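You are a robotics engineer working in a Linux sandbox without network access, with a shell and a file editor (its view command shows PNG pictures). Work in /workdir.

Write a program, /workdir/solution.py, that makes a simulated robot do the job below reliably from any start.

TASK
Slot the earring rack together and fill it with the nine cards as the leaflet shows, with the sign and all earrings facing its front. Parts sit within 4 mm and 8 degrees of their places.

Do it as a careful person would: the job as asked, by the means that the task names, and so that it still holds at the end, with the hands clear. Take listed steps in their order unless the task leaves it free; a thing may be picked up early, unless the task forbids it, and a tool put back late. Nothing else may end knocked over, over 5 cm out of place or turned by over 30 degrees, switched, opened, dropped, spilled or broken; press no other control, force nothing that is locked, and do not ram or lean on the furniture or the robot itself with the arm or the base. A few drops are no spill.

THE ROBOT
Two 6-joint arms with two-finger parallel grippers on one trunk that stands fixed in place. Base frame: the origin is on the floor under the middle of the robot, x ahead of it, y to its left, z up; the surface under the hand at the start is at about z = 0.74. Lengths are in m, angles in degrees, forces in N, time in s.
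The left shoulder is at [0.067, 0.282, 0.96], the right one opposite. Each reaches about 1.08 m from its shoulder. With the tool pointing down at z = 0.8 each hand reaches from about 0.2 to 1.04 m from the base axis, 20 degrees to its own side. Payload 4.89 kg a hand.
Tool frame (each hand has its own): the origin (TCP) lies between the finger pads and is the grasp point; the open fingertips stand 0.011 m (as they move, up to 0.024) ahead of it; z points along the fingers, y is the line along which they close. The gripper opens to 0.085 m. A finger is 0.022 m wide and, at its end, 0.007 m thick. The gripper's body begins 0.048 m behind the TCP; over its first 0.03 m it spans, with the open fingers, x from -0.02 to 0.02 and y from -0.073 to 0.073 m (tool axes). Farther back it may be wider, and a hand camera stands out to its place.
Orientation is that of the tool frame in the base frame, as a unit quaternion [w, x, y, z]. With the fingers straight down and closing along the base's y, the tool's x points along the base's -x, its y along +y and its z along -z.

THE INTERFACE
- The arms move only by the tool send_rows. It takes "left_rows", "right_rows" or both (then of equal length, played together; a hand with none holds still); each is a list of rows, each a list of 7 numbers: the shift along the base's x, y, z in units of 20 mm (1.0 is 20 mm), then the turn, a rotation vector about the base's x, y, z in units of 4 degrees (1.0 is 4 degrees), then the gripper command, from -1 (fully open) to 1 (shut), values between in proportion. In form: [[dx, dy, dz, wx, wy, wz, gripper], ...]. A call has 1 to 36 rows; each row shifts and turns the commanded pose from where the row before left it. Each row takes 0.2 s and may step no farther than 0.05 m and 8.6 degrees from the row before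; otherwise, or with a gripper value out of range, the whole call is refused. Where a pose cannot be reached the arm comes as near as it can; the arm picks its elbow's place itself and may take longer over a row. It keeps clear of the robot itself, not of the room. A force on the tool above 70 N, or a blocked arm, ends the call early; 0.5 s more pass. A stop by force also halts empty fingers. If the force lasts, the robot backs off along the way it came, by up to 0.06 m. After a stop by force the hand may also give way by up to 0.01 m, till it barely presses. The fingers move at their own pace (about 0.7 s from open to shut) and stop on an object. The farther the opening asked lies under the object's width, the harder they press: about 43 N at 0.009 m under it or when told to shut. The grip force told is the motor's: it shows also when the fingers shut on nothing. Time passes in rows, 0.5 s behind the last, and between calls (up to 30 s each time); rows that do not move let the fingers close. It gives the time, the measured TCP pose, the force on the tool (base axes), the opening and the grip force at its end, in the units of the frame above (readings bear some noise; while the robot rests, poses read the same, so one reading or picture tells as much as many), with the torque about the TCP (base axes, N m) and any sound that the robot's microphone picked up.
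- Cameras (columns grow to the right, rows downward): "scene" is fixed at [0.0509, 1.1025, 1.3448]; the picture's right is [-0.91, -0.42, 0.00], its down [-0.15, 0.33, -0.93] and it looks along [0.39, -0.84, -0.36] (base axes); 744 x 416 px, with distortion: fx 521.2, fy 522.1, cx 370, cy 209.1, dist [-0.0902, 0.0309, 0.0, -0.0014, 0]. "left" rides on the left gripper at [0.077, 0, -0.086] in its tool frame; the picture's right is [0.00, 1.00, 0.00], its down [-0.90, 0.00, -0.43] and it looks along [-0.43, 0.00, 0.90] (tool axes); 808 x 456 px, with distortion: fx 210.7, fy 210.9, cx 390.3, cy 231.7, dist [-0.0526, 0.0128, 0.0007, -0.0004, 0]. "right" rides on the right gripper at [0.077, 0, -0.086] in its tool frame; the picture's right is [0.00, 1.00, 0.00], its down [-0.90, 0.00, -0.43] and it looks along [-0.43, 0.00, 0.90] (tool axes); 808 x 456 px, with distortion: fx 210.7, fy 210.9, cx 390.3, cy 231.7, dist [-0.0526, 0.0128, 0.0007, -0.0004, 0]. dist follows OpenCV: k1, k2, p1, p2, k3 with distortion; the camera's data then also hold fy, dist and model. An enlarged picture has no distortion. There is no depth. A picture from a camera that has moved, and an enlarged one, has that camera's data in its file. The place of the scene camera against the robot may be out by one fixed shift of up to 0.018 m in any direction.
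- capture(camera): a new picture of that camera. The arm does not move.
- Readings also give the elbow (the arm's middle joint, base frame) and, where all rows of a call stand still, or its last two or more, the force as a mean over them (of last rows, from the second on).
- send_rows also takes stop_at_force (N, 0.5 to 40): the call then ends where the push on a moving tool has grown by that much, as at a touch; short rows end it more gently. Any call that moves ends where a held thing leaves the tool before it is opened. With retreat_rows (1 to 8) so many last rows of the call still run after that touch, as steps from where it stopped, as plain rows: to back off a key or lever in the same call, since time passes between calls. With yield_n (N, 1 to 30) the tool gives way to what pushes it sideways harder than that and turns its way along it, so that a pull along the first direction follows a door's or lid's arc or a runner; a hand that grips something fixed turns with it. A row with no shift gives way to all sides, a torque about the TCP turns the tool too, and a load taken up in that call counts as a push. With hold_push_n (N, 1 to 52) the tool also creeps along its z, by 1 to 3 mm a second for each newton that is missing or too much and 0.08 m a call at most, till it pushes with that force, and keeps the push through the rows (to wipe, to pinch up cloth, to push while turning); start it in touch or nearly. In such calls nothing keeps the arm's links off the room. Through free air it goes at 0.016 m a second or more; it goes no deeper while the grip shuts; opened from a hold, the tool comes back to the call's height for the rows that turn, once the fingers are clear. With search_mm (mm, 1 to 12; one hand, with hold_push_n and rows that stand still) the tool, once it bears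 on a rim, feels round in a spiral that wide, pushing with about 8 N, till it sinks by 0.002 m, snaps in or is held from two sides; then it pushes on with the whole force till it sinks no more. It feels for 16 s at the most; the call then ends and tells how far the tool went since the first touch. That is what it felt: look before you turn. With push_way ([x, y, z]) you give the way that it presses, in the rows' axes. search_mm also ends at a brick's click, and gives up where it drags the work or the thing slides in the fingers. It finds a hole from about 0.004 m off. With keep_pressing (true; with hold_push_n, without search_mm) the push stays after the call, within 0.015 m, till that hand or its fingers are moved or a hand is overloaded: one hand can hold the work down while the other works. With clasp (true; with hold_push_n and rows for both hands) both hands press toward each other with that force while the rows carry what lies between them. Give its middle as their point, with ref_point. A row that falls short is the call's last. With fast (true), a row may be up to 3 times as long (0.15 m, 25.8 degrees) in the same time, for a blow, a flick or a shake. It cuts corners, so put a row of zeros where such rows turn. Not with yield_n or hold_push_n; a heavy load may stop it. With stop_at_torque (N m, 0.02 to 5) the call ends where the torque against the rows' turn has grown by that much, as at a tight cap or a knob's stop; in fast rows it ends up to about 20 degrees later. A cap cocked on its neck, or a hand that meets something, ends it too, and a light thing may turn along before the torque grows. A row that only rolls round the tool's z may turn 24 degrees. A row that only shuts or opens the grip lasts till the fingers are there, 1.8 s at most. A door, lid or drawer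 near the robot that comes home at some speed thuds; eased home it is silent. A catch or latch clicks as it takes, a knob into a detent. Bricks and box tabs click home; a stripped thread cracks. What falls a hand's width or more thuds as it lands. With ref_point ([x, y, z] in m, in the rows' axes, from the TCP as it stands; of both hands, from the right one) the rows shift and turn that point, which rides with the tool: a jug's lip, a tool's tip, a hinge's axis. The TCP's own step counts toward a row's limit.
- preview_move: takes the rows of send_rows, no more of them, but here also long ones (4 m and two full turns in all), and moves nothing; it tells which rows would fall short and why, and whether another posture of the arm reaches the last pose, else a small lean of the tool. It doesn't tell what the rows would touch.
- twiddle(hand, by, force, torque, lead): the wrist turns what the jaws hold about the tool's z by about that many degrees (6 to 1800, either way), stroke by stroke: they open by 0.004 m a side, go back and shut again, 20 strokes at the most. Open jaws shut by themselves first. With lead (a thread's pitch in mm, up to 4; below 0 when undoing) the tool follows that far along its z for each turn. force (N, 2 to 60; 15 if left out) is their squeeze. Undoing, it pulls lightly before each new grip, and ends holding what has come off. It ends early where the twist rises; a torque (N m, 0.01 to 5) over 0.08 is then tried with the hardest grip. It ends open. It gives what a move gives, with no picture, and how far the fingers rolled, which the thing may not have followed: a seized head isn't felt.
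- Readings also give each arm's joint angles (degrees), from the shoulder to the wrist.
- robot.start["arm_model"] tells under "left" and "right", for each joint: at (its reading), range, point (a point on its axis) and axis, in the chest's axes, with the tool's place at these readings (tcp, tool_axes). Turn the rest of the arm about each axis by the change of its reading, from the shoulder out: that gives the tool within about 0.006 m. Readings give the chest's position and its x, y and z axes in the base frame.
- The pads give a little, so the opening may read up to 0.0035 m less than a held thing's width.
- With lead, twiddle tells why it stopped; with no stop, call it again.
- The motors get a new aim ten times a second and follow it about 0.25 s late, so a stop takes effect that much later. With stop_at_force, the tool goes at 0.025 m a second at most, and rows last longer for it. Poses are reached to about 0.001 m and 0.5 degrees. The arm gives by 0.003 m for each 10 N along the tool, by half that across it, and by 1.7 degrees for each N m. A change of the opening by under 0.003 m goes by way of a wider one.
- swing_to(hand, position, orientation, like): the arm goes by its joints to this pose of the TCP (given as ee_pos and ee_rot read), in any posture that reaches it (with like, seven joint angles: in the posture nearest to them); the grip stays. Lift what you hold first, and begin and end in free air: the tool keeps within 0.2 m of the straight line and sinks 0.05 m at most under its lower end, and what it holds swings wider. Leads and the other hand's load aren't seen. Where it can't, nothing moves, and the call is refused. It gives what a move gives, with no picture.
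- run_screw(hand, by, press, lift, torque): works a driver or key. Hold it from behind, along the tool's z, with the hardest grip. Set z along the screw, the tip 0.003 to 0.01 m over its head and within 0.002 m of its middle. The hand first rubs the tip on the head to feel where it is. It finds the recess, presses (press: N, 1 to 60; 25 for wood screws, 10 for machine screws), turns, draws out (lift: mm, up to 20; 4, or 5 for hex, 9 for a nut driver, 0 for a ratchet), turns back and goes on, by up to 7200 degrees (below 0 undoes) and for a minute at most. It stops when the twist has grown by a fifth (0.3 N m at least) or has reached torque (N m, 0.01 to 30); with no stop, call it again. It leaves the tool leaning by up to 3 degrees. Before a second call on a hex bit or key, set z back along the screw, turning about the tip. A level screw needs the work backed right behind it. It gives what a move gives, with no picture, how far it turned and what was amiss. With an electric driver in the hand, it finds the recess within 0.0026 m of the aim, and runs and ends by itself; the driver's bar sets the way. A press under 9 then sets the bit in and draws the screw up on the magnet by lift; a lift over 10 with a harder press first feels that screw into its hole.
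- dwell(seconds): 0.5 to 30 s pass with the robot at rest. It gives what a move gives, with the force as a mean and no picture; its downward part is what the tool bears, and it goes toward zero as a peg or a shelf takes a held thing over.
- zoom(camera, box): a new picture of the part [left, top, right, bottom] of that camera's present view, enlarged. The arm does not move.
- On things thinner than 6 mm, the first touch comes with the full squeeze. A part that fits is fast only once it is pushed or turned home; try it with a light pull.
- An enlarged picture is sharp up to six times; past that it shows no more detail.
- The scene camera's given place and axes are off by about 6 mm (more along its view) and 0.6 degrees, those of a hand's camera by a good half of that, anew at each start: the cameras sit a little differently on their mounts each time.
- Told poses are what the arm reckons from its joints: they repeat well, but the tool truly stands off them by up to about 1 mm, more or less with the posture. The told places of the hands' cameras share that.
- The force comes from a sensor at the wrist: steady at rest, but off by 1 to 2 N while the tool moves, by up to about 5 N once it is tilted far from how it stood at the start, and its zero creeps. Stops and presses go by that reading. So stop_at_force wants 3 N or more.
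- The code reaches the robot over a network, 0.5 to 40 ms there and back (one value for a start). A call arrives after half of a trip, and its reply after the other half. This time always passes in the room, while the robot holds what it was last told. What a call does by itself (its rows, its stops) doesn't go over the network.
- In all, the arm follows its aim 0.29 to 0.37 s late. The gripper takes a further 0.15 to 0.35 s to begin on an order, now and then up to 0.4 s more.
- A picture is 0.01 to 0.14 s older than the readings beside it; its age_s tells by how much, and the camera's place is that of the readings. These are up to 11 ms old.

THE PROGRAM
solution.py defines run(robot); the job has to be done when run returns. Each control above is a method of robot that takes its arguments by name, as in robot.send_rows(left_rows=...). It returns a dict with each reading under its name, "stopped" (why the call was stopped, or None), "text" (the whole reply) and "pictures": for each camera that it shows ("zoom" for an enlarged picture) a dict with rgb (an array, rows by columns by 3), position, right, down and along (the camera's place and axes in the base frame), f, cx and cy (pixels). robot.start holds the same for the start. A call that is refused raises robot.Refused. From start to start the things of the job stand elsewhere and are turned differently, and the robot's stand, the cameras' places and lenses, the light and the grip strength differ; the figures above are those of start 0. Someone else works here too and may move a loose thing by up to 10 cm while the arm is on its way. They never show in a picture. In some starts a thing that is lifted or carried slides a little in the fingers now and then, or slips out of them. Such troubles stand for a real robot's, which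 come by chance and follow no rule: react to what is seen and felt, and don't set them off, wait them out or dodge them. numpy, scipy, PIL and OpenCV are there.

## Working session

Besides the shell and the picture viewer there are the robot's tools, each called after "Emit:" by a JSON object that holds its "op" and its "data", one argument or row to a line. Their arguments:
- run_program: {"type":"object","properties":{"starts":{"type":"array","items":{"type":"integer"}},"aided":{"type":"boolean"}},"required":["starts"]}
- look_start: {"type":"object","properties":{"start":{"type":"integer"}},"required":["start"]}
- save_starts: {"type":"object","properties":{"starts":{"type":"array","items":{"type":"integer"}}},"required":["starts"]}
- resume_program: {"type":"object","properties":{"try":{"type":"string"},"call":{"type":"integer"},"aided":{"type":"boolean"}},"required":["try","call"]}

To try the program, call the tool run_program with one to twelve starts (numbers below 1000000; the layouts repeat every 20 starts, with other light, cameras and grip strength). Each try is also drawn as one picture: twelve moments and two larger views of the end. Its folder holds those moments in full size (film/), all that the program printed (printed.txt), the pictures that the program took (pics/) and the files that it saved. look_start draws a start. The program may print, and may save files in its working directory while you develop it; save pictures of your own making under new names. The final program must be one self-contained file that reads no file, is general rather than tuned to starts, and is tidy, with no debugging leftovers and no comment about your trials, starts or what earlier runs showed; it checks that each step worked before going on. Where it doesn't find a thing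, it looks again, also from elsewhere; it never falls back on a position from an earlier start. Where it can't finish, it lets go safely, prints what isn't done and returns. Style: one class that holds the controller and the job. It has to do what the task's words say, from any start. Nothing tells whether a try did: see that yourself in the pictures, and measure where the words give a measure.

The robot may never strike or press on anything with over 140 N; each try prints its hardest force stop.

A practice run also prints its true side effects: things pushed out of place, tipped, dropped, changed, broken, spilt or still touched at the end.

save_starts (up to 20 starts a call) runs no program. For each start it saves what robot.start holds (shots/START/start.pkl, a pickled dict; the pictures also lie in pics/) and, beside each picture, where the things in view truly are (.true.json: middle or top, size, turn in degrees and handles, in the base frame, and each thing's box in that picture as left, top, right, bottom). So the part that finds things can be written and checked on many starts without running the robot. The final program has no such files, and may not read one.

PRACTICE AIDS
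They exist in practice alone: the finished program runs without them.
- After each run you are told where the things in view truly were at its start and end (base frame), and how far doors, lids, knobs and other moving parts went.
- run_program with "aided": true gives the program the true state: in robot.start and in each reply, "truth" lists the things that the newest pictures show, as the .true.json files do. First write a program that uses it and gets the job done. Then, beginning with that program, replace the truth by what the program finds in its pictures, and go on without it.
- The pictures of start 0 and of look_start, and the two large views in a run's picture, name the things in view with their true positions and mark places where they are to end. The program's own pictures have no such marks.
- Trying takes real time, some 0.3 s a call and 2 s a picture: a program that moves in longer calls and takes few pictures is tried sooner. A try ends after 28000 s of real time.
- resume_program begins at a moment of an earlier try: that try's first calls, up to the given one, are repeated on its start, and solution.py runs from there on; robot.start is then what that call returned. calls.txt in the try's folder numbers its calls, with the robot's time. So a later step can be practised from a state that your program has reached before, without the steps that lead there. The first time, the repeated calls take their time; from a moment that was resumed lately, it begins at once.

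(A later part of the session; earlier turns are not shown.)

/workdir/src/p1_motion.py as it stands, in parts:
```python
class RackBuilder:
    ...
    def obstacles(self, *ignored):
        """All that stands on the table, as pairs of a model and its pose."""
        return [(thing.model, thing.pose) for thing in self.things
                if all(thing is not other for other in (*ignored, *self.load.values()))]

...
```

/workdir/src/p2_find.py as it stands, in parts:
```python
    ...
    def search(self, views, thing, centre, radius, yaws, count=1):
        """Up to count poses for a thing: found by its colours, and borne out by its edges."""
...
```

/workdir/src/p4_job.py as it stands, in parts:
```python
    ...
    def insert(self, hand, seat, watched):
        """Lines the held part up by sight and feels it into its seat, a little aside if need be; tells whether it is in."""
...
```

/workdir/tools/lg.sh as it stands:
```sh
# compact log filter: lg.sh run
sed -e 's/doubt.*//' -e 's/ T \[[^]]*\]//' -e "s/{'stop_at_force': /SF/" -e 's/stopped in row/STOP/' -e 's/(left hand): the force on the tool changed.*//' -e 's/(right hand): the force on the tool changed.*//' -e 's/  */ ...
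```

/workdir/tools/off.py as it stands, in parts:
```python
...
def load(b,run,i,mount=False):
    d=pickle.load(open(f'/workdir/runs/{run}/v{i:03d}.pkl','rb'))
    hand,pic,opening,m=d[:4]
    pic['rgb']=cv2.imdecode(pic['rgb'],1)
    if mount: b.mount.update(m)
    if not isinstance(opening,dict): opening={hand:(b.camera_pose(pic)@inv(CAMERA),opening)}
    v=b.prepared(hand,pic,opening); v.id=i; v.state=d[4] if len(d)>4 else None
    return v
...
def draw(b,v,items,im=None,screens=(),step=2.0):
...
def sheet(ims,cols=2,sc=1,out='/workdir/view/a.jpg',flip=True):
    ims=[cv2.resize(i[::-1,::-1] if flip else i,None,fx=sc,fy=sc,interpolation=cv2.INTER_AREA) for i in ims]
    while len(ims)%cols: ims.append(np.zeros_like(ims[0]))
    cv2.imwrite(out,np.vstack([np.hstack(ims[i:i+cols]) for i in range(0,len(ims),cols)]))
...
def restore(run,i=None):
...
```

```bash
cd /workdir && sh tools/lg.sh 031_start302 | awk '/PICK white card \[616.57/{f=1} f{print} /HUNT white card \[\(0.15, 0.84/{exit}' | grep -vE "  fit| fit " | cut -c1-170 | head -150
```

```text
[323 t980] PICK white card [616.57 -139.43 818.96] right tip [8. 0. 50.] z [-0.34 0. -0.94] w 1.4 world z [-0.06 -0.16 -0.99]
[326 t1013] play r 10 SF7} err [1.45 0.82 -0.66 0.13 0.19 -0.47] F [-0.6 0.1 0.5] w16.7/17.3 
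[327 t1014] play r 1 err [1.39 0.12 -0.71 0.21 0.27 -0.46] F [0.8 0.6 3.5] w16.7/1.4 
[328 t1017] play r 5 SF14} err [1.57 0.22 -0.58 0.13 0.19 -0.47] F [-0.1 0.1 0.2] w16.7/1.4 
[328 t1017] held [0.61 -3.28 -1.02] 13
[329 t1024] play r 28 err [-0.03 1.23 -0.65 -0.26 0.26 -0.25] F [-0.6 -0.5 1.3] w16.7/1.4 
[329 t1024] held [0.61 -1.35 -1.58] 25
[330 t1026] play r 6 err [0.22 0.94 -0.23 -0.07 0.12 -0.18] F [0.1 -0.4 1. ] w16.7/1.4 
[330 t1026] held [0.11 -1.89 -1.37] 25
[331 t1029] play l 15 err [2.06 -0.32 -0.17 -0.31 0.39 0.29] F [1.5 -0.4 2.3] w16.7/1.4 
[331 t1029] held [0.19 -1.79 -1.31] 25
[333 t1029] EXAMINE white card 0.82 [-1.6 -0.4 0.27 -0.33 -1.06 0.07]
[333 t1029] TURNS [0.21 0.09 0.21 0.81] [0.84 0.82 0.85 0.82]
[335 t1040] play r 39 err [2.17 0.14 0.4 0.05 0.1 -0.38] F [-1.1 -0.1 0.8] w16.7/1.4 
[335 t1040] held [-0.77 -3.08 -0.01] 0
[336 t1043] play l 10 err [0.77 -0.29 -0.54 -0.16 0.18 0.08] F [0.6 -2.3 0.7] w16.7/1.4 
[336 t1043] held [-0.77 -3.08 -0.11] 0
[338 t1045] play r 5 SF5} err [2.53 -0.27 -0.17 -0.19 0.23 -0.42] F [-0.6 0.4 1. ] w16.7/1.4 
[338 t1045] held [-0.8 -2.95 -0.24] 0
[340 t1045] LOAD white card 0.9 [0.59 0.59 0.5 0.2 -0.49 -0.01]
[341 t1047] play r 4 SF6} err [2.2 0.26 0.06 -0.1 -0.14 -0.47] F [0.1 -0.1 0.6] w16.7/1.4 
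[341 t1047] held [-0.43 -3.58 -0.4 ] 0
[341 t1047] error [0.55 0.39 14.39 0.05 -0.3 0.05]
[342 t1050] play r 13 SF6} err [3.03 0.01 -3.59 -0.1 -0.14 -0.47] F [-1.3 -0.5 2.2] w16.7/1.4 STOP 13 
[342 t1050] held [-1.02 -3.35 0.1 ] 0
[342 t1050] pressed [1.11 0.16 -0.11 0.05 -0.3 0.05]
[342 t1050] SEATED white card [-64. -8. 67.]
[343 t1052] play r 1 err [0. 0. 0. 0. 0. -0.] F [-1. 0. 1.2] w16.7/10.9 
[343 t1052] TRUTH white earring card [620. -139. 845.] 93.0 0
[345 t1054] VERIFY white card 0.8 [-0.28 0.55 -1.07 -1.37 -0.27 -0.13]
[345 t1054] PICK brown card [512.82 117.95 746.95] left tip [-8. 0. 50.] z [-0. 0. -1.] w 1.4 world z [0.03 -0. -1. ]
[349 t1072] play l 10 SF7} err [-0.98 1.34 0.34 -0.24 0.41 0.46] F [0. 0.1 0.2] w16.7/10.9 
[350 t1073] play l 1 err [-0.98 1.34 0.34 0.25 0.24 0.46] F [0.8 -0.1 0.4] w1.4/10.9 
[351 t1076] play l 5 SF14} err [-1.28 1.84 0.34 0.08 0.24 0.46] F [0.2 -0.3 -0.3] w1.4/10.9 
[351 t1076] held [0.46 -1.85 -0.21] 0
[353 t1089] play l 55 err [0.99 -0.9 0.57 0.1 0.48 -0.06] F [0.2 -0.2 0.3] w1.4/10.9 
[353 t1089] held [-1.1 -3.57 0.32] 1
[354 t1092] play r 13 err [-0.3 -0.67 0.02 0.1 0.22 0.28] F [0.1 -1. 0.6] w1.4/10.9 
[354 t1092] held [-1.11 -3.57 0.12] 1
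[356 t1095] play l 6 SF5} err [0.52 -1.16 -0.26 -0.19 0.6 -0.08] F [0.5 -0.2 0.5] w1.4/10.9 
[356 t1095] held [-0.25 -3.75 0.13] 0
[358 t1095] LOAD brown card 0.88 [0.08 0.07 1.49 0.23 -0.18 0.05]
[359 t1097] play l 4 SF6} err [-0.11 -1.23 0.25 -0.08 0.42 -0.08] F [0.2 -0.1 0.4] w1.4/10.9 
[359 t1097] held [0.23 -3.83 1.65] 0
[359 t1097] error [-1.01 0.16 14.39 -0.04 0.12 0.01]
[360 t1098] play l 3 SF6} err [0.59 -1.78 0.09 -0.1 0.36 -0.08] F [0.5 -0.1 0.2] w1.4/10.9 
[360 t1098] held [0.15 -3.32 1.45] 0
[360 t1098] error [0.11 0.6 13.59 -0.04 0.12 0.01]
[361 t1102] play l 13 SF6} err [0.04 -1.49 -4.21 -0.1 0.36 -0.08] F [-0.2 0.1 0.9] w1.4/10.9 STOP 13 
[361 t1102] held [-0.38 -4. 1.35] 0
[361 t1102] pressed [-0.4 0.32 -0.31 -0.04 0.12 0.01]
[361 t1102] SEATED brown card [64. 32. 97.]
[362 t1104] play l 1 err [0. -0. 0. 0. -0. -0.] F [0.1 -0.2 0. ] w10.9/10.9 
[362 t1104] TRUTH brown earring card [574. -14. 875.] 93.0 1
[364 t1105] VERIFY brown card 0.75 [0.19 0.29 -0.9 -0.66 0.6 0.05]
[364 t1105] PICK brown card [593.22 188.28 746.98] left tip [0. 0. 50.] z [0. 0. -1.] w 1.4 world z [0.03 -0. -1. ]
[367 t1115] play l 10 SF7} err [0.68 -0.21 -0.13 0.16 -0.16 0.24] F [0.3 -0.1 0.3] w16.7/10.9 
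[368 t1116] play l 1 err [0.68 -0.21 -0.13 0.16 -0.16 0.24] F [0.3 -0.2 0.3] w1.4/10.9 
[369 t1119] play l 5 SF14} err [0.88 -0.31 -0.33 0.16 -0.16 0.24] F [0.3 -0.5 -0.7] w1.4/10.9 
[369 t1119] held [0.67 -1.72 -0.64] 0
[371 t1132] play l 57 err [-0.46 -0.42 0.3 0.11 -0.23 0.43] F [0.4 0.3 0.4] w1.4/10.9 
[371 t1132] held [-0.43 -3.99 -0.64] 0
[373 t1135] play l 5 SF5} err [-1.68 -0.52 -0.27 0.14 -0.35 0.33] F [0.2 0. 0.3] w1.4/10.9 
[373 t1135] held [-0.74 -3.66 -0.54] 0
[375 t1135] LOAD brown card 0.93 [0.96 -0.05 0.94 -0.02 0.14 -0.06]
[376 t1137] play l 4 SF6} err [-0.51 -1.05 -0.5 0.12 -0.24 0.28] F [0.6 -0.3 0.2] w1.4/10.9 
[376 t1137] held [0.56 -3.01 0.41] 0
[376 t1137] error [-0.61 -0.56 15.01 0.01 0.05 0.1 ]
[377 t1140] play l 14 SF6} err [-0.7 -0.95 -5. 0.19 0. 0.28] F [0. -0.1 0.9] w1.4/10.9 STOP 14 
[377 t1140] held [0.54 -3.04 0.51] 0
[377 t1140] pressed [-0.76 -0.55 -0.09 -0.07 0.29 0.1 ]
[377 t1140] SEATED brown card [0. 32. 97.]
[378 t1142] play l 1 err [-0.01 0.1 0.1 0. 0. 0. ] F [0.4 0. -0.1] w10.9/10.9 
[378 t1142] TRUTH brown earring card [577. -78. 875.] 93.0 0
[380 t1143] VERIFY brown card 0.8 [0.01 0.34 -0.61 -1.7 0.2 0.12]
[380 t1143] PICK brown card [554.61 261.08 747.36] left tip [8. 0. 50.] z [0. 0. -1.] w 1.4 world z [0.04 -0. -1. ]
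[384 t1161] play l 10 SF7} err [-0.37 -0.48 0.49 -0. -0.16 0.06] F [0.3 -0.2 0.3] w16.7/10.9 
[385 t1162] play l 1 err [-0.37 -0.38 0.49 -0. -0.16 0.06] F [0.7 0. 0. ] w1.4/10.9 
[386 t1164] play l 5 SF14} err [-0.47 -0.08 1.09 -0. -0.16 0.06] F [0.3 -0.3 -0.8] w1.4/10.9 
[386 t1164] held [-0.27 -2.28 1.02] 0
[388 t1178] play l 58 err [-0.07 -0.02 0.86 -0.22 -0.26 -0.12] F [-0.2 -0.2 0.2] w1.4/10.9 
[388 t1178] held [-0.29 -3.51 0.5 ] 0
[390 t1181] play l 5 SF5} err [-0.75 0.84 0.42 -0.18 -0.21 -0.28] F [0.2 -0.2 0.4] w1.4/10.9 
[390 t1181] held [-0.28 -3.46 0.63] 0
[392 t1181] LOAD brown card 0.86 [-0.06 -0.24 0.82 0.03 0.25 -0.01]
[393 t1183] play l 4 SF6} err [-0.18 0.3 1.2 -0.16 0.05 -0.38] F [0.4 -0.4 0.1] w1.4/10.9 
[393 t1183] held [-0.25 -3.24 2.04] 0
[393 t1183] error [-0.61 -0.2 13.99 -0.05 0.29 0.18]
[394 t1187] play l 13 SF6} err [-0.27 0.08 -2.5 -0.07 -0.03 -0.3 ] F [0.1 -0.2 1.3] w1.4/10.9 STOP 13 
[394 t1187] held [-0.39 -2.98 1.54] 0
[394 t1187] pressed [-0.42 -0.49 -0.53 -0.13 0.21 0.1 ]
[394 t1187] SEATED brown card [-64. 32. 97.]
[395 t1188] play l 1 err [0. 0. 0. -0. 0. 0.] F [0. -0.3 0.2] w10.9/10.9 
[395 t1188] TRUTH brown earring card [581. -142. 875.] 93.0 2
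[397 t1190] VERIFY brown card 0.88 [-0.21 -0.07 -0.28 -0.15 -0.04 0.04]
[397 t1190] PICK sign [811.98 -414.05 745.52] right tip [-10. 0. 23.] z [0. 0. -1.] w 4 world z [0. -0. -1.]
[401 t1209] play r 12 SF7} err [-0.37 0.37 -0.86 0. 0. 0.33] F [-0.1 -0.3 0.5] w10.9/24.1 
[402 t1210] play r 1 err [-0.37 0.27 -0.86 0. 0. 0.25] F [0.2 0. 1. ] w10.9/4.1 
[403 t1213] play r 6 SF14} err [-0.27 0.27 -0.96 0. 0. 0.33] F [-0.1 -0.2 -0.8] w10.9/4.1 
[403 t1213] held [0.74 1.18 -0.03] 0
[405 t1225] play r 49 err [1.06 0.2 -0.96 0.34 0.29 0.32] F [0.8 0.2 0.4] w10.9/4.1 
[405 t1225] held [0.17 -0.63 0.11] 0
[406 t1228] play l 13 err [-0.06 0.15 -0.46 -0.25 -0.17 0.14] F [0.5 -2.3 0.7] w10.9/4.1 
[406 t1228] held [0.07 -0.61 0.11] 0
[408 t1231] play r 6 SF5} err [1.07 -0.48 -1.46 0.34 0.09 0.2 ] F [-0.2 0.1 0. ] w10.9/4.1 
[408 t1231] held [-0.38 0.12 -0.15] 0
[410 t1231] LOAD sign 0.9 [-0.25 -0.01 0.39 0.06 0.06 0.06]
[411 t1234] play r 4 SF6} err [0.08 -0.19 -1.46 0.18 0.25 0.16] F [-0.1 0.3 0.5] w10.9/4.1 
[411 t1234] held [-1.22 -1. 0.59] 0
[411 t1234] error [0.93 0.1 25.73 0.16 0.06 0.11]
[412 t1235] play r 3 SF6} err [0.52 -0.76 -1.29 -0.06 0.28 0.1 ] F [0. 1.1 0.6] w10.9/4.1 
[412 t1235] held [-1.29 -0.47 -0.11] 0
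[412 t1235] error [0. -0.32 24.43 0.32 0.06 0.11]
[413 t1240] play r 20 SF6} err [0.57 -0.25 -4.79 0.34 0.37 0.1 ] F [0.8 0.4 1.1] w10.9/4.1 STOP 20 
[413 t1240] held [-1.17 -0.8 0.4 ] 0
[413 t1240] pressed [-0.18 -0.09 -0.08 -0.08 0.15 0.11]
[413 t1240] SEATED sign [0. 60. 172.]
[414 t1241] play r 1 err [0. 0. 0. -0. 0. 0.] F [0.6 0.3 1. ] w10.9/13.9 
[414 t1241] TRUTH green sign [547. -80. 941.] 93.0 0
[416 t1243] VERIFY sign 0.95 [-0.05 -0.16 0.27 -0.06 0.08 0.07]
[426 t1268] VERIFY sign 0.99 [-0.3 -0.15 0.02 0.09 -0.07 0.04]
[426 t1268] VERIFY white card 0.88 [-0.03 0.07 4.12 0.21 0.1 -0.02]
[426 t1268] VERIFY black card 0.84 [-0.55 -0.36 -0.83 0.84 0.43 -0.21]
[426 t1268] VERIFY brown card 0.73 [-0.5 1.15 1.91 -0.37 0.95 -0.23]
[426 t1268] VERIFY brown card 0.69 [-0.37 -2.06 -1.23 2.76 0.13 -0.11]
[426 t1268] VERIFY white card 0.81 [-0.29 -0.23 4.01 -0.25 -0.3 0.12]
[426 t1268] VERIFY black card 0.73 [-1. 0.27 0.68 -0.78 0.38 -0.21]
[426 t1268] VERIFY black card 0.73 [-0.23 -0.09 0.53 1.24 0.63 -0.13]
[426 t1268] VERIFY brown card 0.68 [-0.37 -0.52 8.32 1.92 0.26 0.07]
[426 t1268] VERIFY white card 0.83 [0.34 0.98 2.05 -2.09 -0.32 -0.18]
[437 t1305] HUNT white card [(0.15, 0.84, array([614., -13., 848.])), (0.35, 0.52, array([611., -12., 845.])), (0.16, 0.6, array([610., -52., 775.]))] 0.8214304248491923
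```

```bash
cd /workdir && cat > /tmp/t.py <<'P'
import pickle,glob,sys,numpy as np
run=sys.argv[1]; key=sys.argv[2]
last=None
for f in sorted(glob.glob(f'/workdir/runs/{run}/v*.pkl')):
    hand,pic,op,m,st=pickle.load(open(f,'rb'))
    T=st['truth'] or []
    cur=[(tuple(np.round(np.array(t['centre'])*1000,0).astype(int).tolist()),t['yaw'],t['tilt']) for t in T if key in t['name']]
    cur=sorted(cur)
    if cur!=last: print(f[-7:-4],hand,cur)
    last=cur
P
python3 /tmp/t.py 031_start302 rail | tail -22 | cut -c1-200; sh tools/lg.sh 031_start302 | grep -E "fit (sits|attempt)" | awk '{print $1,$5,$6,$7}' | sed -n '1,400p' | awk '{print $1,$2,$3}' | uniq | tail -42 | tr '\n' ';'
```

```text
001 left [((475, -304, 751), -13.0, 0), ((630, -399, 751), -85.0, 0), ((689, -480, 751), -91.0, 0)]
051 right [((475, -304, 751), -13.0, 0), ((630, -399, 751), -85.0, 0), ((655, -73, 820), -87.0, 0)]
052 right [((475, -304, 751), -13.0, 0), ((630, -399, 751), -85.0, 0), ((654, -74, 801), -87.0, 0)]
054 left [((475, -304, 751), -13.0, 0), ((630, -399, 751), -85.0, 0), ((655, -73, 782), -87.0, 0)]
056 right [((614, -77, 851), -87.0, 0), ((630, -399, 751), -85.0, 0), ((655, -73, 782), -87.0, 0)]
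057 right [((614, -76, 831), -87.0, 0), ((630, -399, 751), -85.0, 0), ((655, -73, 782), -87.0, 0)]
059 left [((615, -75, 812), -87.0, 0), ((630, -399, 751), -85.0, 0), ((655, -73, 782), -87.0, 0)]
061 right [((574, -77, 880), -87.0, 0), ((615, -75, 812), -87.0, 0), ((655, -73, 782), -87.0, 0)]
062 right [((574, -77, 861), -87.0, 0), ((615, -75, 812), -87.0, 0), ((655, -73, 782), -87.0, 0)]
064 left [((575, -77, 842), -87.0, 0), ((615, -75, 812), -87.0, 0), ((655, -73, 782), -87.0, 0)]
069 right [((575, -77, 842), -87.0, 0), ((615, -76, 812), -87.0, 0), ((655, -73, 782), -87.0, 0)]
079 right [((575, -77, 842), -87.0, 0), ((615, -76, 812), -87.0, 0), ((654, -73, 782), -87.0, 0)]
107 left [((575, -77, 842), -87.0, 0), ((614, -76, 812), -87.0, 0), ((654, -73, 782), -87.0, 0)]
117 right [((574, -77, 842), -87.0, 0), ((614, -76, 812), -87.0, 0), ((654, -73, 782), -87.0, 0)]
127 right [((574, -78, 842), -87.0, 0), ((614, -76, 812), -87.0, 0), ((654, -73, 782), -87.0, 0)]
132 left [((574, -77, 842), -87.0, 0), ((614, -76, 812), -87.0, 0), ((654, -73, 782), -87.0, 0)]
154 right [((574, -77, 842), -87.0, 0), ((616, -76, 816), -88.0, 2), ((654, -73, 782), -87.0, 0)]
[372 v [119];[374 v [120];[375 v [120,;[380 v [122];[383 v [123];[389 v [124];[391 v [125];[392 v [125,;[397 v [127];[400 v [128];[407 v [129];[409 v [130];[410 v [130,;[416 v [132];[426 v [133,;[437 v [138,;[447 v [143,;[458 v [148,;[461 v [153];[469 v [154,;[474 v [156,;[478 v [158];[486 v [159];[495 v [160];[504 v [161];[512 v [162];[521 v [163];[531 v [164];[539 v [165];[547 v [166];[556 v [167];[565 v [168];[575 v [169];[584 v [170];[593 v [171];[602 v [172];[610 v [173];[620 v [174];[629 v [175];[638 v [176];[647 v [177];[655 v [178];
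```

```bash
cd /workdir && sh tools/lg.sh 031_start302 | grep -E "^\[426 " | cut -c1-170; python3 /tmp/t.py 031_start302 white | tail -8 | cut -c1-200; cat tools/off.py
```

```text
[426 t1268] fit attempt v [133, 134, 135] m0.84 moved [-0.01 0.73 0.4 0.16 0.05 0.13]
[426 t1268] fit attempt v [133, 134, 135] m0.84 moved [-0.01 0.73 0.4 0.16 0.05 0.13]
[426 t1268] fit attempt v [133, 134, 135] m0.99 moved [0.14 0.07 0.94 -0. 0.01 -0.05]
[426 t1268] fit attempt v [133, 134, 135] m0.97 moved [0.62 -0.78 -0.1 -0.01 -0.03 -0.01]
[426 t1268] fit attempt v [133, 134, 135] m0.98 moved [-0.15 -0.35 1.07 -0.03 0.03 -0.27]
[426 t1268] fit attempt v [133, 134, 135] m0.99 moved [-0.3 -0.15 0.02 0.09 -0.07 0.04]
[426 t1268] VERIFY sign 0.99 [-0.3 -0.15 0.02 0.09 -0.07 0.04]
[426 t1268] fit attempt v [133, 134, 135] m0.88 moved [-0.03 0.07 4.12 0.21 0.1 -0.02]
[426 t1268] fit attempt v [133, 134, 135] m0.88 moved [-0.06 0.07 4.11 0.23 0.12 -0.02]
[426 t1268] VERIFY white card 0.88 [-0.03 0.07 4.12 0.21 0.1 -0.02]
[426 t1268] fit attempt v [133, 134, 135] m0.84 moved [-0.55 -0.36 -0.83 0.84 0.43 -0.21]
[426 t1268] fit attempt v [133, 134, 135] m0.75 moved [-0.55 -0.39 0.04 1.75 0.96 -0.2 ]
[426 t1268] VERIFY black card 0.84 [-0.55 -0.36 -0.83 0.84 0.43 -0.21]
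[426 t1268] fit attempt v [133, 134, 135] m0.60 moved [-0.7 1.09 -0.52 1.44 0.44 -0.13]
[426 t1268] fit attempt v [133, 134, 135] m0.73 moved [-0.5 1.15 1.91 -0.37 0.95 -0.23]
[426 t1268] VERIFY brown card 0.73 [-0.5 1.15 1.91 -0.37 0.95 -0.23]
[426 t1268] fit attempt v [133, 134, 135] m0.58 moved [-0.35 0.59 2.03 0.24 0.61 0.26]
[426 t1268] fit attempt v [133, 134, 135] m0.69 moved [-0.37 -2.06 -1.23 2.76 0.13 -0.11]
[426 t1268] VERIFY brown card 0.69 [-0.37 -2.06 -1.23 2.76 0.13 -0.11]
[426 t1268] fit attempt v [133, 134, 135] m0.81 moved [-0.29 -0.23 4.01 -0.25 -0.3 0.12]
[426 t1268] fit attempt v [133, 134, 135] m0.75 moved [0.02 0.08 16.13 -1.54 0.19 -0.22]
[426 t1268] VERIFY white card 0.81 [-0.29 -0.23 4.01 -0.25 -0.3 0.12]
[426 t1268] fit attempt v [133, 134, 135] m0.73 moved [-1. 0.27 0.68 -0.78 0.38 -0.21]
[426 t1268] fit attempt v [133, 134, 135] m0.74 moved [-1.02 0.26 0.69 -0.81 0.42 -0.2 ]
[426 t1268] VERIFY black card 0.73 [-1. 0.27 0.68 -0.78 0.38 -0.21]
[426 t1268] fit attempt v [133, 134, 135] m0.73 moved [-0.23 -0.09 0.53 1.24 0.63 -0.13]
[426 t1268] fit attempt v [133, 134, 135] m0.73 moved [-0.23 -0.09 0.52 1.25 0.62 -0.13]
[426 t1268] VERIFY black card 0.73 [-0.23 -0.09 0.53 1.24 0.63 -0.13]
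[426 t1268] fit attempt v [133, 134, 135] m0.58 moved [-0.08 0.55 -0.09 0.47 0.81 0.05]
[426 t1268] fit attempt v [133, 134, 135] m0.68 moved [-0.37 -0.52 8.32 1.92 0.26 0.07]
[426 t1268] VERIFY brown card 0.68 [-0.37 -0.52 8.32 1.92 0.26 0.07]
[426 t1268] fit attempt v [133, 134, 135] m0.63 moved [-0.03 -0.09 2.47 -1.41 0.55 0.04]
[426 t1268] fit attempt v [133, 134, 135] m0.83 moved [0.34 0.98 2.05 -2.09 -0.32 -0.18]
[426 t1268] VERIFY white card 0.83 [0.34 0.98 2.05 -2.09 -0.32 -0.18]
171 left [((437, 77, 843), -136.0, 114), ((619, -77, 848), 92.0, 3), ((621, -141, 846), 92.0, 2)]
172 right [((452, -2, 923), -29.0, 107), ((619, -77, 848), 92.0, 3), ((621, -141, 846), 92.0, 2)]
173 left [((429, 18, 864), 86.0, 163), ((619, -77, 848), 92.0, 3), ((621, -141, 846), 92.0, 2)]
174 right [((469, -29, 987), -125.0, 116), ((619, -77, 848), 92.0, 3), ((621, -141, 846), 92.0, 2)]
175 left [((436, -8, 986), -121.0, 119), ((619, -77, 848), 92.0, 3), ((621, -141, 846), 92.0, 2)]
176 right [((423, -28, 944), -120.0, 119), ((619, -77, 848), 92.0, 3), ((621, -141, 846), 92.0, 2)]
177 left [((438, 16, 1007), -134.0, 113), ((619, -77, 848), 92.0, 3), ((621, -141, 846), 92.0, 2)]
178 right [((414, 8, 1012), -151.0, 102), ((619, -77, 848), 92.0, 3), ((621, -141, 846), 92.0, 2)]
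import glob,pickle,json,sys,re,time
import numpy as np, cv2
src=''.join(open(f).read() for f in sorted(glob.glob('/workdir/src/p*.py')))
exec(compile(src,'core','exec'))
np.set_printoptions(precision=2,suppress=True,linewidth=170)
from types import SimpleNamespace as NS
def builder(start=0):
    s=pickle.load(open(f'/workdir/shots/{start%20}/start.pkl','rb'))
    return RackBuilder(NS(start=s))
def load(b,run,i,mount=False):
    d=pickle.load(open(f'/workdir/runs/{run}/v{i:03d}.pkl','rb'))
    hand,pic,opening,m=d[:4]
    pic['rgb']=cv2.imdecode(pic['rgb'],1)
    if mount: b.mount.update(m)
    if not isinstance(opening,dict): opening={hand:(b.camera_pose(pic)@inv(CAMERA),opening)}
    v=b.prepared(hand,pic,opening); v.id=i; v.state=d[4] if len(d)>4 else None
    return v
def truth(i,name):
    T={}
    for c in ('scene','left','right'):
        for t in json.load(open(f'/workdir/shots/{i%20}/pics/000_{c}.true.json'))['things']:
            T[(t['name'],tuple(t['centre']))]=t
    out=[]
    for t in T.values():
        if name in t['name']:
            z=746 if 'base' in name else t['foot_top_z'][0]*1000
            out.append(shift(t['centre'][0]*1000,t['centre'][1]*1000,z)@turn(z=t['yaw']))
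    return out
def draw(b,v,items,im=None,screens=(),step=2.0):
    im=v.rgb[:,:,::-1].copy() if im is None else im
    for k,(model,pose) in enumerate(items):
        ends=carry(pose,model.edges[:,:2]); eye=b.eye(v)[:3,3]
        facing=np.einsum("ikj,ij->ik", model.edges[:, 2:] @ pose[:3, :3].T, unit(eye - ends.mean(axis=1)))
        P=np.concatenate([np.linspace(a,c,max(3,int(np.linalg.norm(a-c)/step))) for a,c in ends[facing.max(1)>0.02]])
        P=P[b.in_sight(v,P,[*items,*screens])]
        for u in b.project(v,P)[0]:
            cv2.circle(im,(int(u[0]*16),int(u[1]*16)),10,[(0,0,255),(0,255,0),(255,0,255),(0,255,255)][k%4],-1,cv2.LINE_AA,4)
    return im
def sheet(ims,cols=2,sc=1,out='/workdir/view/a.jpg',flip=True):
    ims=[cv2.resize(i[::-1,::-1] if flip else i,None,fx=sc,fy=sc,interpolation=cv2.INTER_AREA) for i in ims]
    while len(ims)%cols: ims.append(np.zeros_like(ims[0]))
    cv2.imwrite(out,np.vstack([np.hstack(ims[i:i+cols]) for i in range(0,len(ims),cols)]))
def fits(run):
    F=pickle.load(open(f'/workdir/runs/{run}/fits.pkl','rb'))
    return [NS(who=w,ids=i,model=NS(**m),before=p,after=q,screens=[(NS(**a),c) for a,c in s],spread=sp,search=se,frame=fr) for w,i,m,p,q,s,sp,se,fr in F]
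def overlay(b,run,i,F,step=2.0,raw=False):
    v=load(b,run,i,True); im=v.rgb[:,:,::-1].copy()
    if not raw:
        for k,f in enumerate([f for f in F if i in f.ids and len(f.ids)<3]):
            if f.who=='second_view':
                if f.after is not None: v.told=f.before@inv(f.after)@v.told
                continue
            ends=carry(f.after,f.model.edges[:,:2]); eye=b.eye(v)[:3,3]
            facing=np.einsum("ikj,ij->ik", f.model.edges[:, 2:] @ f.after[:3, :3].T, unit(eye - ends.mean(axis=1)))
            P=np.concatenate([np.linspace(a,c,max(3,int(np.linalg.norm(a-c)/step))) for a,c in ends[facing.max(1)>0.02]])
            P=P[b.in_sight(v,P,[(f.model,f.after),*f.screens])]
            for u in b.project(v,P)[0]:
                cv2.circle(im,(int(u[0]*16),int(u[1]*16)),10,[(0,0,255),(0,255,0),(255,0,255),(0,255,255)][k%4],-1,cv2.LINE_AA,4)
    return im
def restore(run,i=None):
    b=builder(int(run.split('start')[1]))
    i=i or len(glob.glob(f'/workdir/runs/{run}/v*.pkl'))
    v=load(b,run,i,True); st=v.state
    b.things=[NS(**t,model=MODELS[t['kind']]) for t in st['things']]
    for t in b.things: t.host=None if t.host is None else b.things[t.host]
    for t in b.things:
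        if not hasattr(t,'sure'):
            t.sure=True; t.astray=False; t.grasp=None
            if t.origin: t.origin=(t if t.origin[0] is None else next(u for u in b.things if u.kind==t.origin[0].kind),t.origin[1]); t.origin=(t.origin[0],inv(t.origin[0].pose)@t.origin[1])
        else:
            if t.origin: t.origin=(b.things[t.origin[0]],t.origin[1])
            t.grasp=t.grasp and NS(**t.grasp)
    for t in b.things: t.trail=list(getattr(t,'trail',[]))
    if 'walls' in st: b.corner=corner_shape(*st['walls'])
    b.note=lambda *a:print('   ',*a)
    b.load={h:None if k is None else b.things[k] for h,k in st['load'].items()}
    b.base=b.things[0]; b.table_colour=st['table']; b.aim=dict(v.tools)
    return b,v
def fake(b):
    def play(hand,poses,**o):
        for p in poses:
            d=to_six(inv(b.aim[hand])@p); assert np.linalg.norm(d[:3])<=50 and np.linalg.norm(d[3:])<=8.6,d
            b.aim[hand]=p
        b.now=dict(b.now,stopped=None); return True
    b.play=play; b.tool=lambda h:b.aim[h]; b.aim={h:b.parking(h) for h in SIDE}
    b.opening=lambda h:max(b.jaws[h],1.4); b.holds=lambda h,g:True
    b.picture=lambda *a:None; b.refit=lambda *a:True
    b.fit_warily=lambda v,m,pose,*a:NS(pose=pose,match=1.0,moved=np.zeros(6)); b.best_turn=lambda v,p,pose,f,t:NS(pose=pose,match=1.0); b.facing=lambda *a:1
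    b.second_view=lambda *a:None
    def place(hand,part,seat): print('    PLACE',hand); b.take_seat(part,seat); b.load[hand]=None
    b.place=place
    def locate(part,seats): part.astray=False; part.sure=False
    b.locate=locate
```

```bash
cd /workdir && python3 /tmp/t.py 031_start302 white | grep -E "^1[2345]" | cut -c1-200; cd tools && cat > /tmp/o.py <<'P'
import sys; sys.path.insert(0,'/workdir/tools')
from off import *
run='031_start302'
b,v=restore(run,137)
ims=[]
for i in range(133,138):
    v=load(b,run,i,True)
    ims.append(draw(b,v,[(t.model,t.pose) for t in b.things if t.kind=='card'],screens=b.obstacles(),step=5))
sheet(ims[:4],2,1)
P
python3 /tmp/o.py
```

```text
132 left [((615, -12, 845), 93.0, 3), ((618, -75, 845), 93.0, 3), ((620, -139, 845), 93.0, 0)]
154 right [((422, 61, 930), 154.0, 32), ((619, -77, 848), 92.0, 3), ((621, -141, 846), 92.0, 2)]
156 right [((454, -54, 880), 54.0, 84), ((619, -77, 848), 92.0, 3), ((621, -141, 846), 92.0, 2)]
158 right [((403, -2, 869), 69.0, 15), ((619, -77, 848), 92.0, 3), ((621, -141, 846), 92.0, 2)]
159 left [((462, 54, 832), 35.0, 29), ((619, -77, 848), 92.0, 3), ((621, -141, 846), 92.0, 2)]
```

View /workdir/view/a.jpg

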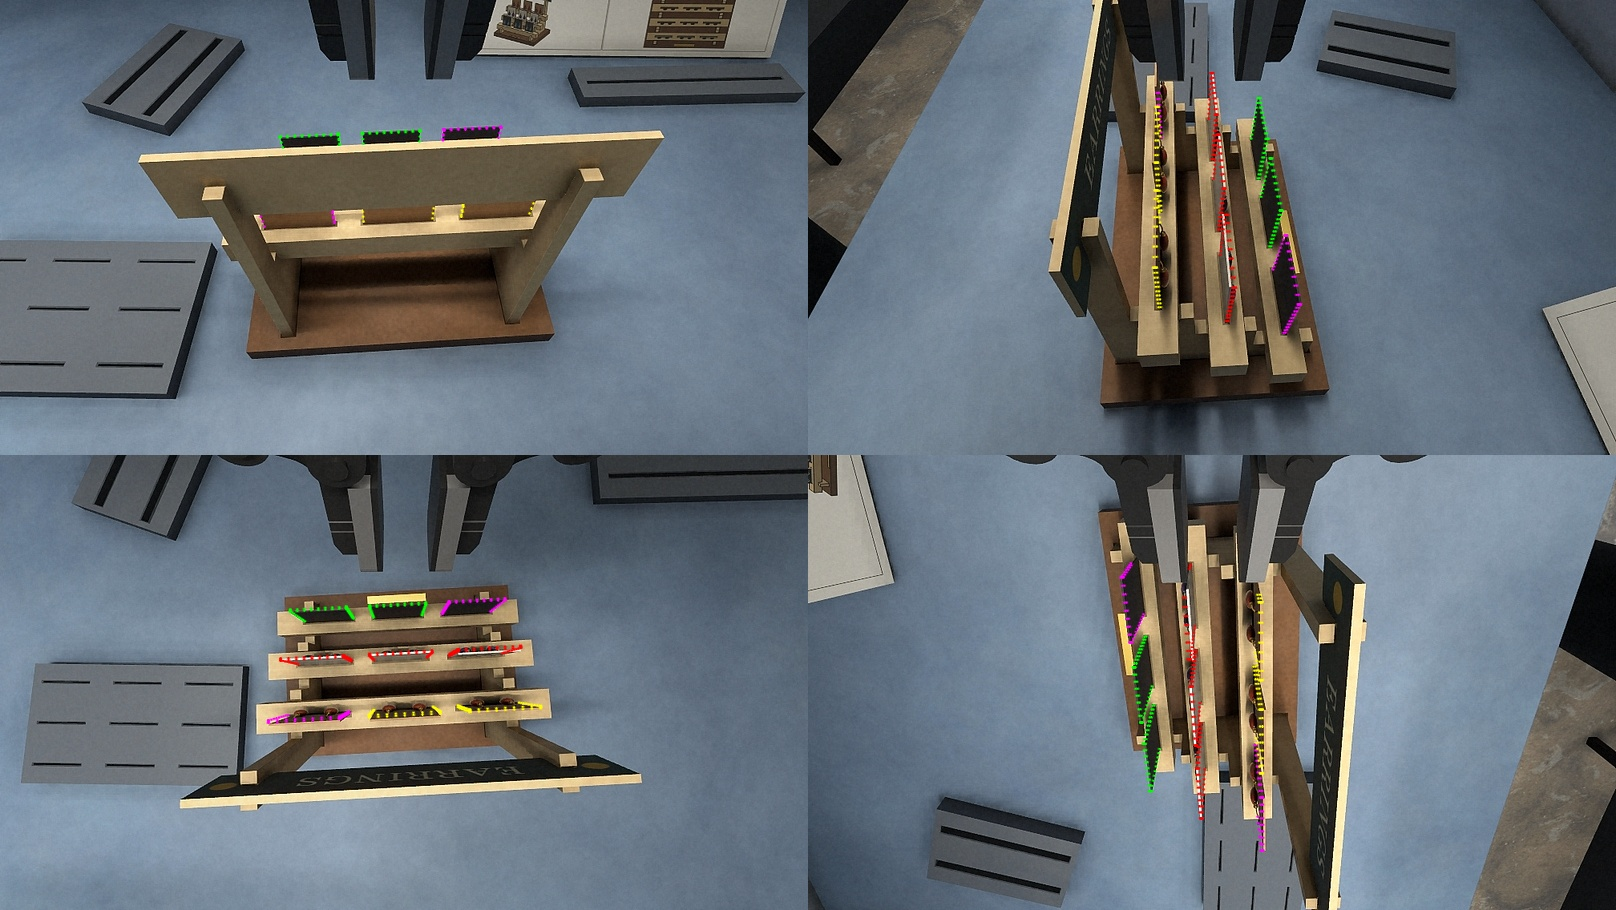

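```bash
cd /workdir && cat > /tmp/s.py <<'P'
import glob,re,numpy as np
np.set_printoptions(precision=2,suppress=True,linewidth=170)
A=[];B=[]
for f in sorted(glob.glob('/workdir/runs/02[678]_*/log.txt')+glob.glob('/workdir/runs/031_*/log.txt')):
    L=[l for l in open(f) if 'VERIFY' in l]
    import collections
    c=collections.Counter(l.split()[0] for l in L)
    worst=0;mm=1
    for l in L:
        m=re.search(r'VERIFY (.*) ([\d.]+) \[(.*)\]',l); v=np.array(m[3].split(),float); r=(np.abs(v)/[3,3,4,5,4,4])
        (A if c[l.split()[0]]>5 else B).append((r.max(),r.argmax(),float(m[2]),m[1],f.split('/')[3]))
for n,X in (('inspect',A),('place',B)):
    print(n,len(X))
    for x in sorted(X,reverse=True)[:14]: print('  ',x)
    print('  low match',sorted(x[2] for x in X)[:12])
P
python3 /tmp/s.py
```

```text
inspect 460
   (np.float64(2.8675), np.int64(2), 0.83, 'brown card', '028_start218')
   (np.float64(2.08), np.int64(2), 0.68, 'brown card', '031_start302')
   (np.float64(1.05), np.int64(2), 0.86, 'white card', '026_start102')
   (np.float64(1.03), np.int64(2), 0.88, 'white card', '031_start302')
   (np.float64(1.0225), np.int64(2), 0.84, 'white card', '026_start102')
   (np.float64(1.0025), np.int64(2), 0.81, 'white card', '031_start302')
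   (np.float64(0.965), np.int64(2), 0.62, 'brown card', '028_start208')
   (np.float64(0.89), np.int64(2), 0.86, 'white card', '026_start102')
   (np.float64(0.8775), np.int64(2), 0.84, 'white card', '026_start102')
   (np.float64(0.8575), np.int64(2), 0.61, 'brown card', '027_start109')
   (np.float64(0.7625), np.int64(2), 0.84, 'white card', '031_start313')
   (np.float64(0.6866666666666666), np.int64(1), 0.69, 'brown card', '031_start302')
   (np.float64(0.6559999999999999), np.int64(3), 0.68, 'brown card', '027_start122')
   (np.float64(0.6475), np.int64(2), 0.76, 'white card', '031_start316')
  low match [0.54, 0.57, 0.59, 0.61, 0.62, 0.62, 0.64, 0.65, 0.65, 0.65, 0.66, 0.66]
place 658
   (np.float64(3.2275), np.int64(2), 0.93, 'black card', '031_start313')
   (np.float64(3.2), np.int64(2), 0.84, 'black card', '031_start313')
   (np.float64(2.77), np.int64(2), 0.65, 'black card', '027_start110')
   (np.float64(2.6375), np.int64(2), 0.69, 'black card', '026_start116')
   (np.float64(2.59), np.int64(2), 0.66, 'black card', '027_start138')
   (np.float64(2.49), np.int64(2), 0.74, 'black card', '026_start101')
   (np.float64(2.045), np.int64(2), 0.67, 'black card', '028_start218')
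   (np.float64(1.9575), np.int64(2), 0.85, 'black card', '031_start319')
   (np.float64(1.77), np.int64(2), 0.8, 'black card', '026_start119')
   (np.float64(1.6975), np.int64(2), 0.62, 'black card', '028_start204')
   (np.float64(0.9175), np.int64(2), 0.88, 'brown card', '028_start217')
   (np.float64(0.6625), np.int64(2), 1.0, 'white card', '028_start205')
   (np.float64(0.6275), np.int64(2), 0.89, 'white card', '027_start105')
   (np.float64(0.54), np.int64(2), 0.98, 'white card', '031_start313')
  low match [0.1, 0.53, 0.56, 0.56, 0.57, 0.57, 0.57, 0.57, 0.58, 0.58, 0.58, 0.59]
```

```bash
cd /workdir && sh tools/lg.sh 031_start311 | grep -E "SETBACK|HUNT|LOCATE|NUDGE|TIP|HANDOVER|EXAMINE|FORCED|TRUTH|VERIFY|PICK|SEATED" | cut -c1-210 | awk '/FORCED DROP black/{f=1} f{print}' | head -90
```

```text
[252 t734] FORCED DROP black card [499.25 76.93 955.27]
[253 t739] TRUTH black earring card [476. 59. 743.] -38.0 90
[255 t742] SETBACK the black card slipped out of the fingers
[266 t768] HUNT black card [(0.56, 0.9, array([476., 58., 745.]))] 1.3440786839572625
[266 t768] LOCATE black card [476.13 58.03 745.1 ] y [-0. 0. 1.] z [-0.62 -0.78 -0. ] False False
[266 t768] NUDGE left [528.39 72.03 741.8 ] [-31.88 -8.54 0. ] z [0. -0. -1.] y [0.97 0.26 0. ]
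[270 t806] TRUTH black earring card [453. 52. 743.] -37.0 90
[281 t834] HUNT black card [(0.61, 0.94, array([453., 51., 746.]))] 1.435838234424591
[281 t834] LOCATE black card [453.24 51.01 745.1 ] y [0. 0. 1.] z [-0.59 -0.81 0. ] False False
[281 t834] NUDGE left [505.44 65. 741.8 ] [-60.85 -16.31 0. ] z [0. -0. -1.] y [0.97 0.26 0. ]
[286 t871] TRUTH rack base [563. -29. 749.] 24.0 0
[286 t871] TRUTH stepped side panel [640. 4. 846.] 24.0 1
[286 t871] TRUTH stepped side panel [484. -65. 846.] 24.0 1
[286 t871] TRUTH black earring card [584. -77. 815.] 24.0 2
[286 t871] TRUTH black earring card [642. -51. 815.] 24.0 2
[286 t871] TRUTH black earring card [416. 39. 743.] -29.0 90
[286 t871] TRUTH slotted rail [566. -37. 813.] -156.0 0
[286 t871] TRUTH slotted rail [549. -1. 843.] -156.0 0
[298 t898] HUNT black card [(0.69, 0.84, array([416., 38., 745.]))] 1.4348442339359369
[298 t898] LOCATE black card [416.27 37.54 745.1 ] y [0. 0. 1.] z [-0.48 -0.88 0. ] False False
[298 t898] NUDGE left [440.07 78.76 741.8 ] [-16.5 -28.58 0. ] z [0. -0. -1.] y [0.5 0.87 0. ]
[302 t934] TRUTH black earring card [404. 18. 743.] -30.0 91
[313 t958] HUNT black card [(0.63, 0.83, array([405., 17., 746.]))] 1.3626583057291368
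[313 t958] LOCATE black card [404.55 16.61 745.1 ] y [0. 0. 1.] z [-0.5 -0.87 0. ] False False
[313 t958] NUDGE right [404.55 -43.99 743.96] [0. 33. 0.] z [0. -0.31 -0.95] y [0. 0.95 -0.31]
[316 t992] SETBACK the right hand was held up
[316 t992] NUDGE right [404.55 -43.99 743.96] [0. 63. 0.] z [0. -0.31 -0.95] y [0. 0.95 -0.31]
[319 t998] SETBACK the right hand was held up
[319 t998] NUDGE right [404.55 -43.99 743.96] [0. 63. 0.] z [0. -0.31 -0.95] y [0. 0.95 -0.31]
[322 t1003] SETBACK the right hand was held up
[322 t1003] NUDGE right [404.55 -43.99 743.96] [0. 63. 0.] z [0. -0.31 -0.95] y [0. 0.95 -0.31]
[325 t1009] SETBACK the right hand was held up
[325 t1009] NUDGE right [404.55 -43.99 743.96] [0. 63. 0.] z [0. -0.31 -0.95] y [0. 0.95 -0.31]
[328 t1015] SETBACK the right hand was held up
[328 t1015] NUDGE right [391.18 -33.31 741.8 ] [16.31 60.85 0. ] z [0. -0. -1.] y [0.26 0.97 0. ]
[331 t1024] TRUTH slotted rail [551. 0. 857.] -156.0 9
[344 t1054] HUNT black card [(0.66, 0.84, array([404., 17., 745.]))] 1.4031920957749415
[344 t1054] LOCATE black card [404.51 16.65 745.1 ] y [-0. -0. 1.] z [-0.5 -0.87 -0. ] False False
[344 t1054] NUDGE right [367.9 -19.96 741.8 ] [69.3 69.3 0. ] z [0. -0. -1.] y [0.71 0.71 0. ]
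[347 t1086] TRUTH rack base [585. -16. 749.] 17.0 0
[347 t1086] TRUTH stepped side panel [670. 10. 846.] 17.0 3
[347 t1086] TRUTH stepped side panel [509. -40. 846.] 17.0 3
[347 t1086] TRUTH slotted rail [600. -62. 783.] -163.0 0
[347 t1086] TRUTH black earring card [601. -66. 815.] 17.0 3
[347 t1086] TRUTH black earring card [662. -47. 815.] 17.0 3
[347 t1086] TRUTH black earring card [465. 75. 743.] -45.0 90
[347 t1086] TRUTH slotted rail [590. -23. 813.] -163.0 0
[347 t1086] TRUTH slotted rail [580. 15. 843.] -163.0 0
[349 t1094] TRUTH stepped side panel [665. 8. 846.] 17.0 0
[349 t1094] TRUTH stepped side panel [504. -41. 846.] 17.0 0
[349 t1094] TRUTH slotted rail [575. 14. 843.] -163.0 0
[360 t1125] HUNT black card [(0.63, 0.99, array([465., 74., 746.]))] 1.4975453243880974
[360 t1125] LOCATE black card [465.04 74.16 745.1 ] y [0. 0. 1.] z [-0.71 -0.71 0. ] False False
[360 t1125] NUDGE left [420.25 48.3 741.8 ] [84.87 49. 0. ] z [0. -0. -1.] y [0.87 0.5 0. ]
[364 t1167] TRUTH rack base [615. -9. 749.] 9.0 0
[364 t1167] TRUTH stepped side panel [703. 5. 846.] 9.0 3
[364 t1167] TRUTH stepped side panel [536. -22. 846.] 9.0 3
[364 t1167] TRUTH slotted rail [624. -56. 783.] -171.0 0
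[364 t1167] TRUTH black earring card [624. -61. 815.] 9.0 3
[364 t1167] TRUTH black earring card [687. -50. 815.] 9.0 3
[364 t1167] TRUTH black earring card [539. 116. 743.] -60.0 90
[364 t1167] TRUTH slotted rail [619. -16. 813.] -171.0 0
[364 t1167] TRUTH slotted rail [614. 23. 843.] -171.0 0
[366 t1173] TRUTH stepped side panel [699. 5. 846.] 9.0 0
[366 t1173] TRUTH stepped side panel [532. -23. 846.] 9.0 0
[366 t1173] TRUTH slotted rail [610. 22. 843.] -171.0 0
[375 t1193] HUNT black card [(0.69, 0.92, array([539., 115., 746.]))] 1.5048047843541483
[375 t1193] LOCATE black card [538.96 114.42 745.1 ] y [0. 0. 1.] z [-0.86 -0.5 0. ] False False
[375 t1193] NUDGE left [498.15 90.85 741.8 ] [54.56 31.5 0. ] z [0. -0. -1.] y [0.87 0.5 0. ]
[378 t1227] SETBACK the left hand was held up
[378 t1227] NUDGE left [498.15 90.85 741.8 ] [54.56 31.5 0. ] z [0. -0. -1.] y [0.87 0.5 0. ]
[380 t1232] SETBACK the left hand was held up
[380 t1232] NUDGE left [498.15 90.85 741.8 ] [84.87 49. 0. ] z [0. -0. -1.] y [0.87 0.5 0. ]
[383 t1237] SETBACK the left hand was held up
[383 t1237] NUDGE left [488.92 101.01 741.8 ] [133.3 35.72 0. ] z [0. -0. -1.] y [0.97 0.26 0. ]
[387 t1252] TRUTH black earring card [659. 145. 743.] -75.0 90
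[398 t1278] HUNT black card [(0.68, 0.9, array([660., 144., 746.]))] 1.4705049756513648
[398 t1278] LOCATE black card [659.56 143.99 745.1 ] y [0. -0. 1.] z [-0.97 -0.26 0. ] False False
[398 t1278] NUDGE left [614.74 118.11 741.8 ] [28.58 16.5 0. ] z [0. -0. -1.] y [0.87 0.5 0. ]
[402 t1314] TRUTH black earring card [675. 157. 743.] -64.0 90
[413 t1339] HUNT black card [(0.64, 0.96, array([675., 156., 746.]))] 1.4928106710730322
[413 t1339] LOCATE black card [675.29 155.65 745.1 ] y [0. 0. 1.] z [-0.9 -0.45 0. ] False False
[413 t1339] NUDGE left [719.84 129.93 741.8 ] [-119.51 69. 0. ] z [-0. -0. -1.] y [0.87 -0.5 0. ]
[417 t1383] TRUTH black earring card [574. 211. 743.] -30.0 90
[428 t1409] HUNT black card [(0.68, 0.86, array([573., 210., 745.]))] 1.4418800389358752
[428 t1409] LOCATE black card [573.83 209.82 745.1 ] y [-0. 0. 1.] z [-0.5 -0.87 0. ] False False
[428 t1409] NUDGE left [599.1 166.04 741.8 ] [-16.5 28.58 0. ] z [-0. -0. -1.] y [0.5 -0.87 0. ]
[432 t1446] TRUTH black earring card [567. 222. 743.] -46.0 90
[443 t1472] HUNT black card [(0.68, 0.97, array([567., 221., 746.]))] 1.5340736212621209
[443 t1472] LOCATE black card [566.92 220.81 745.1 ] y [-0. -0. 1.] z [-0.72 -0.69 -0. ] False False
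```

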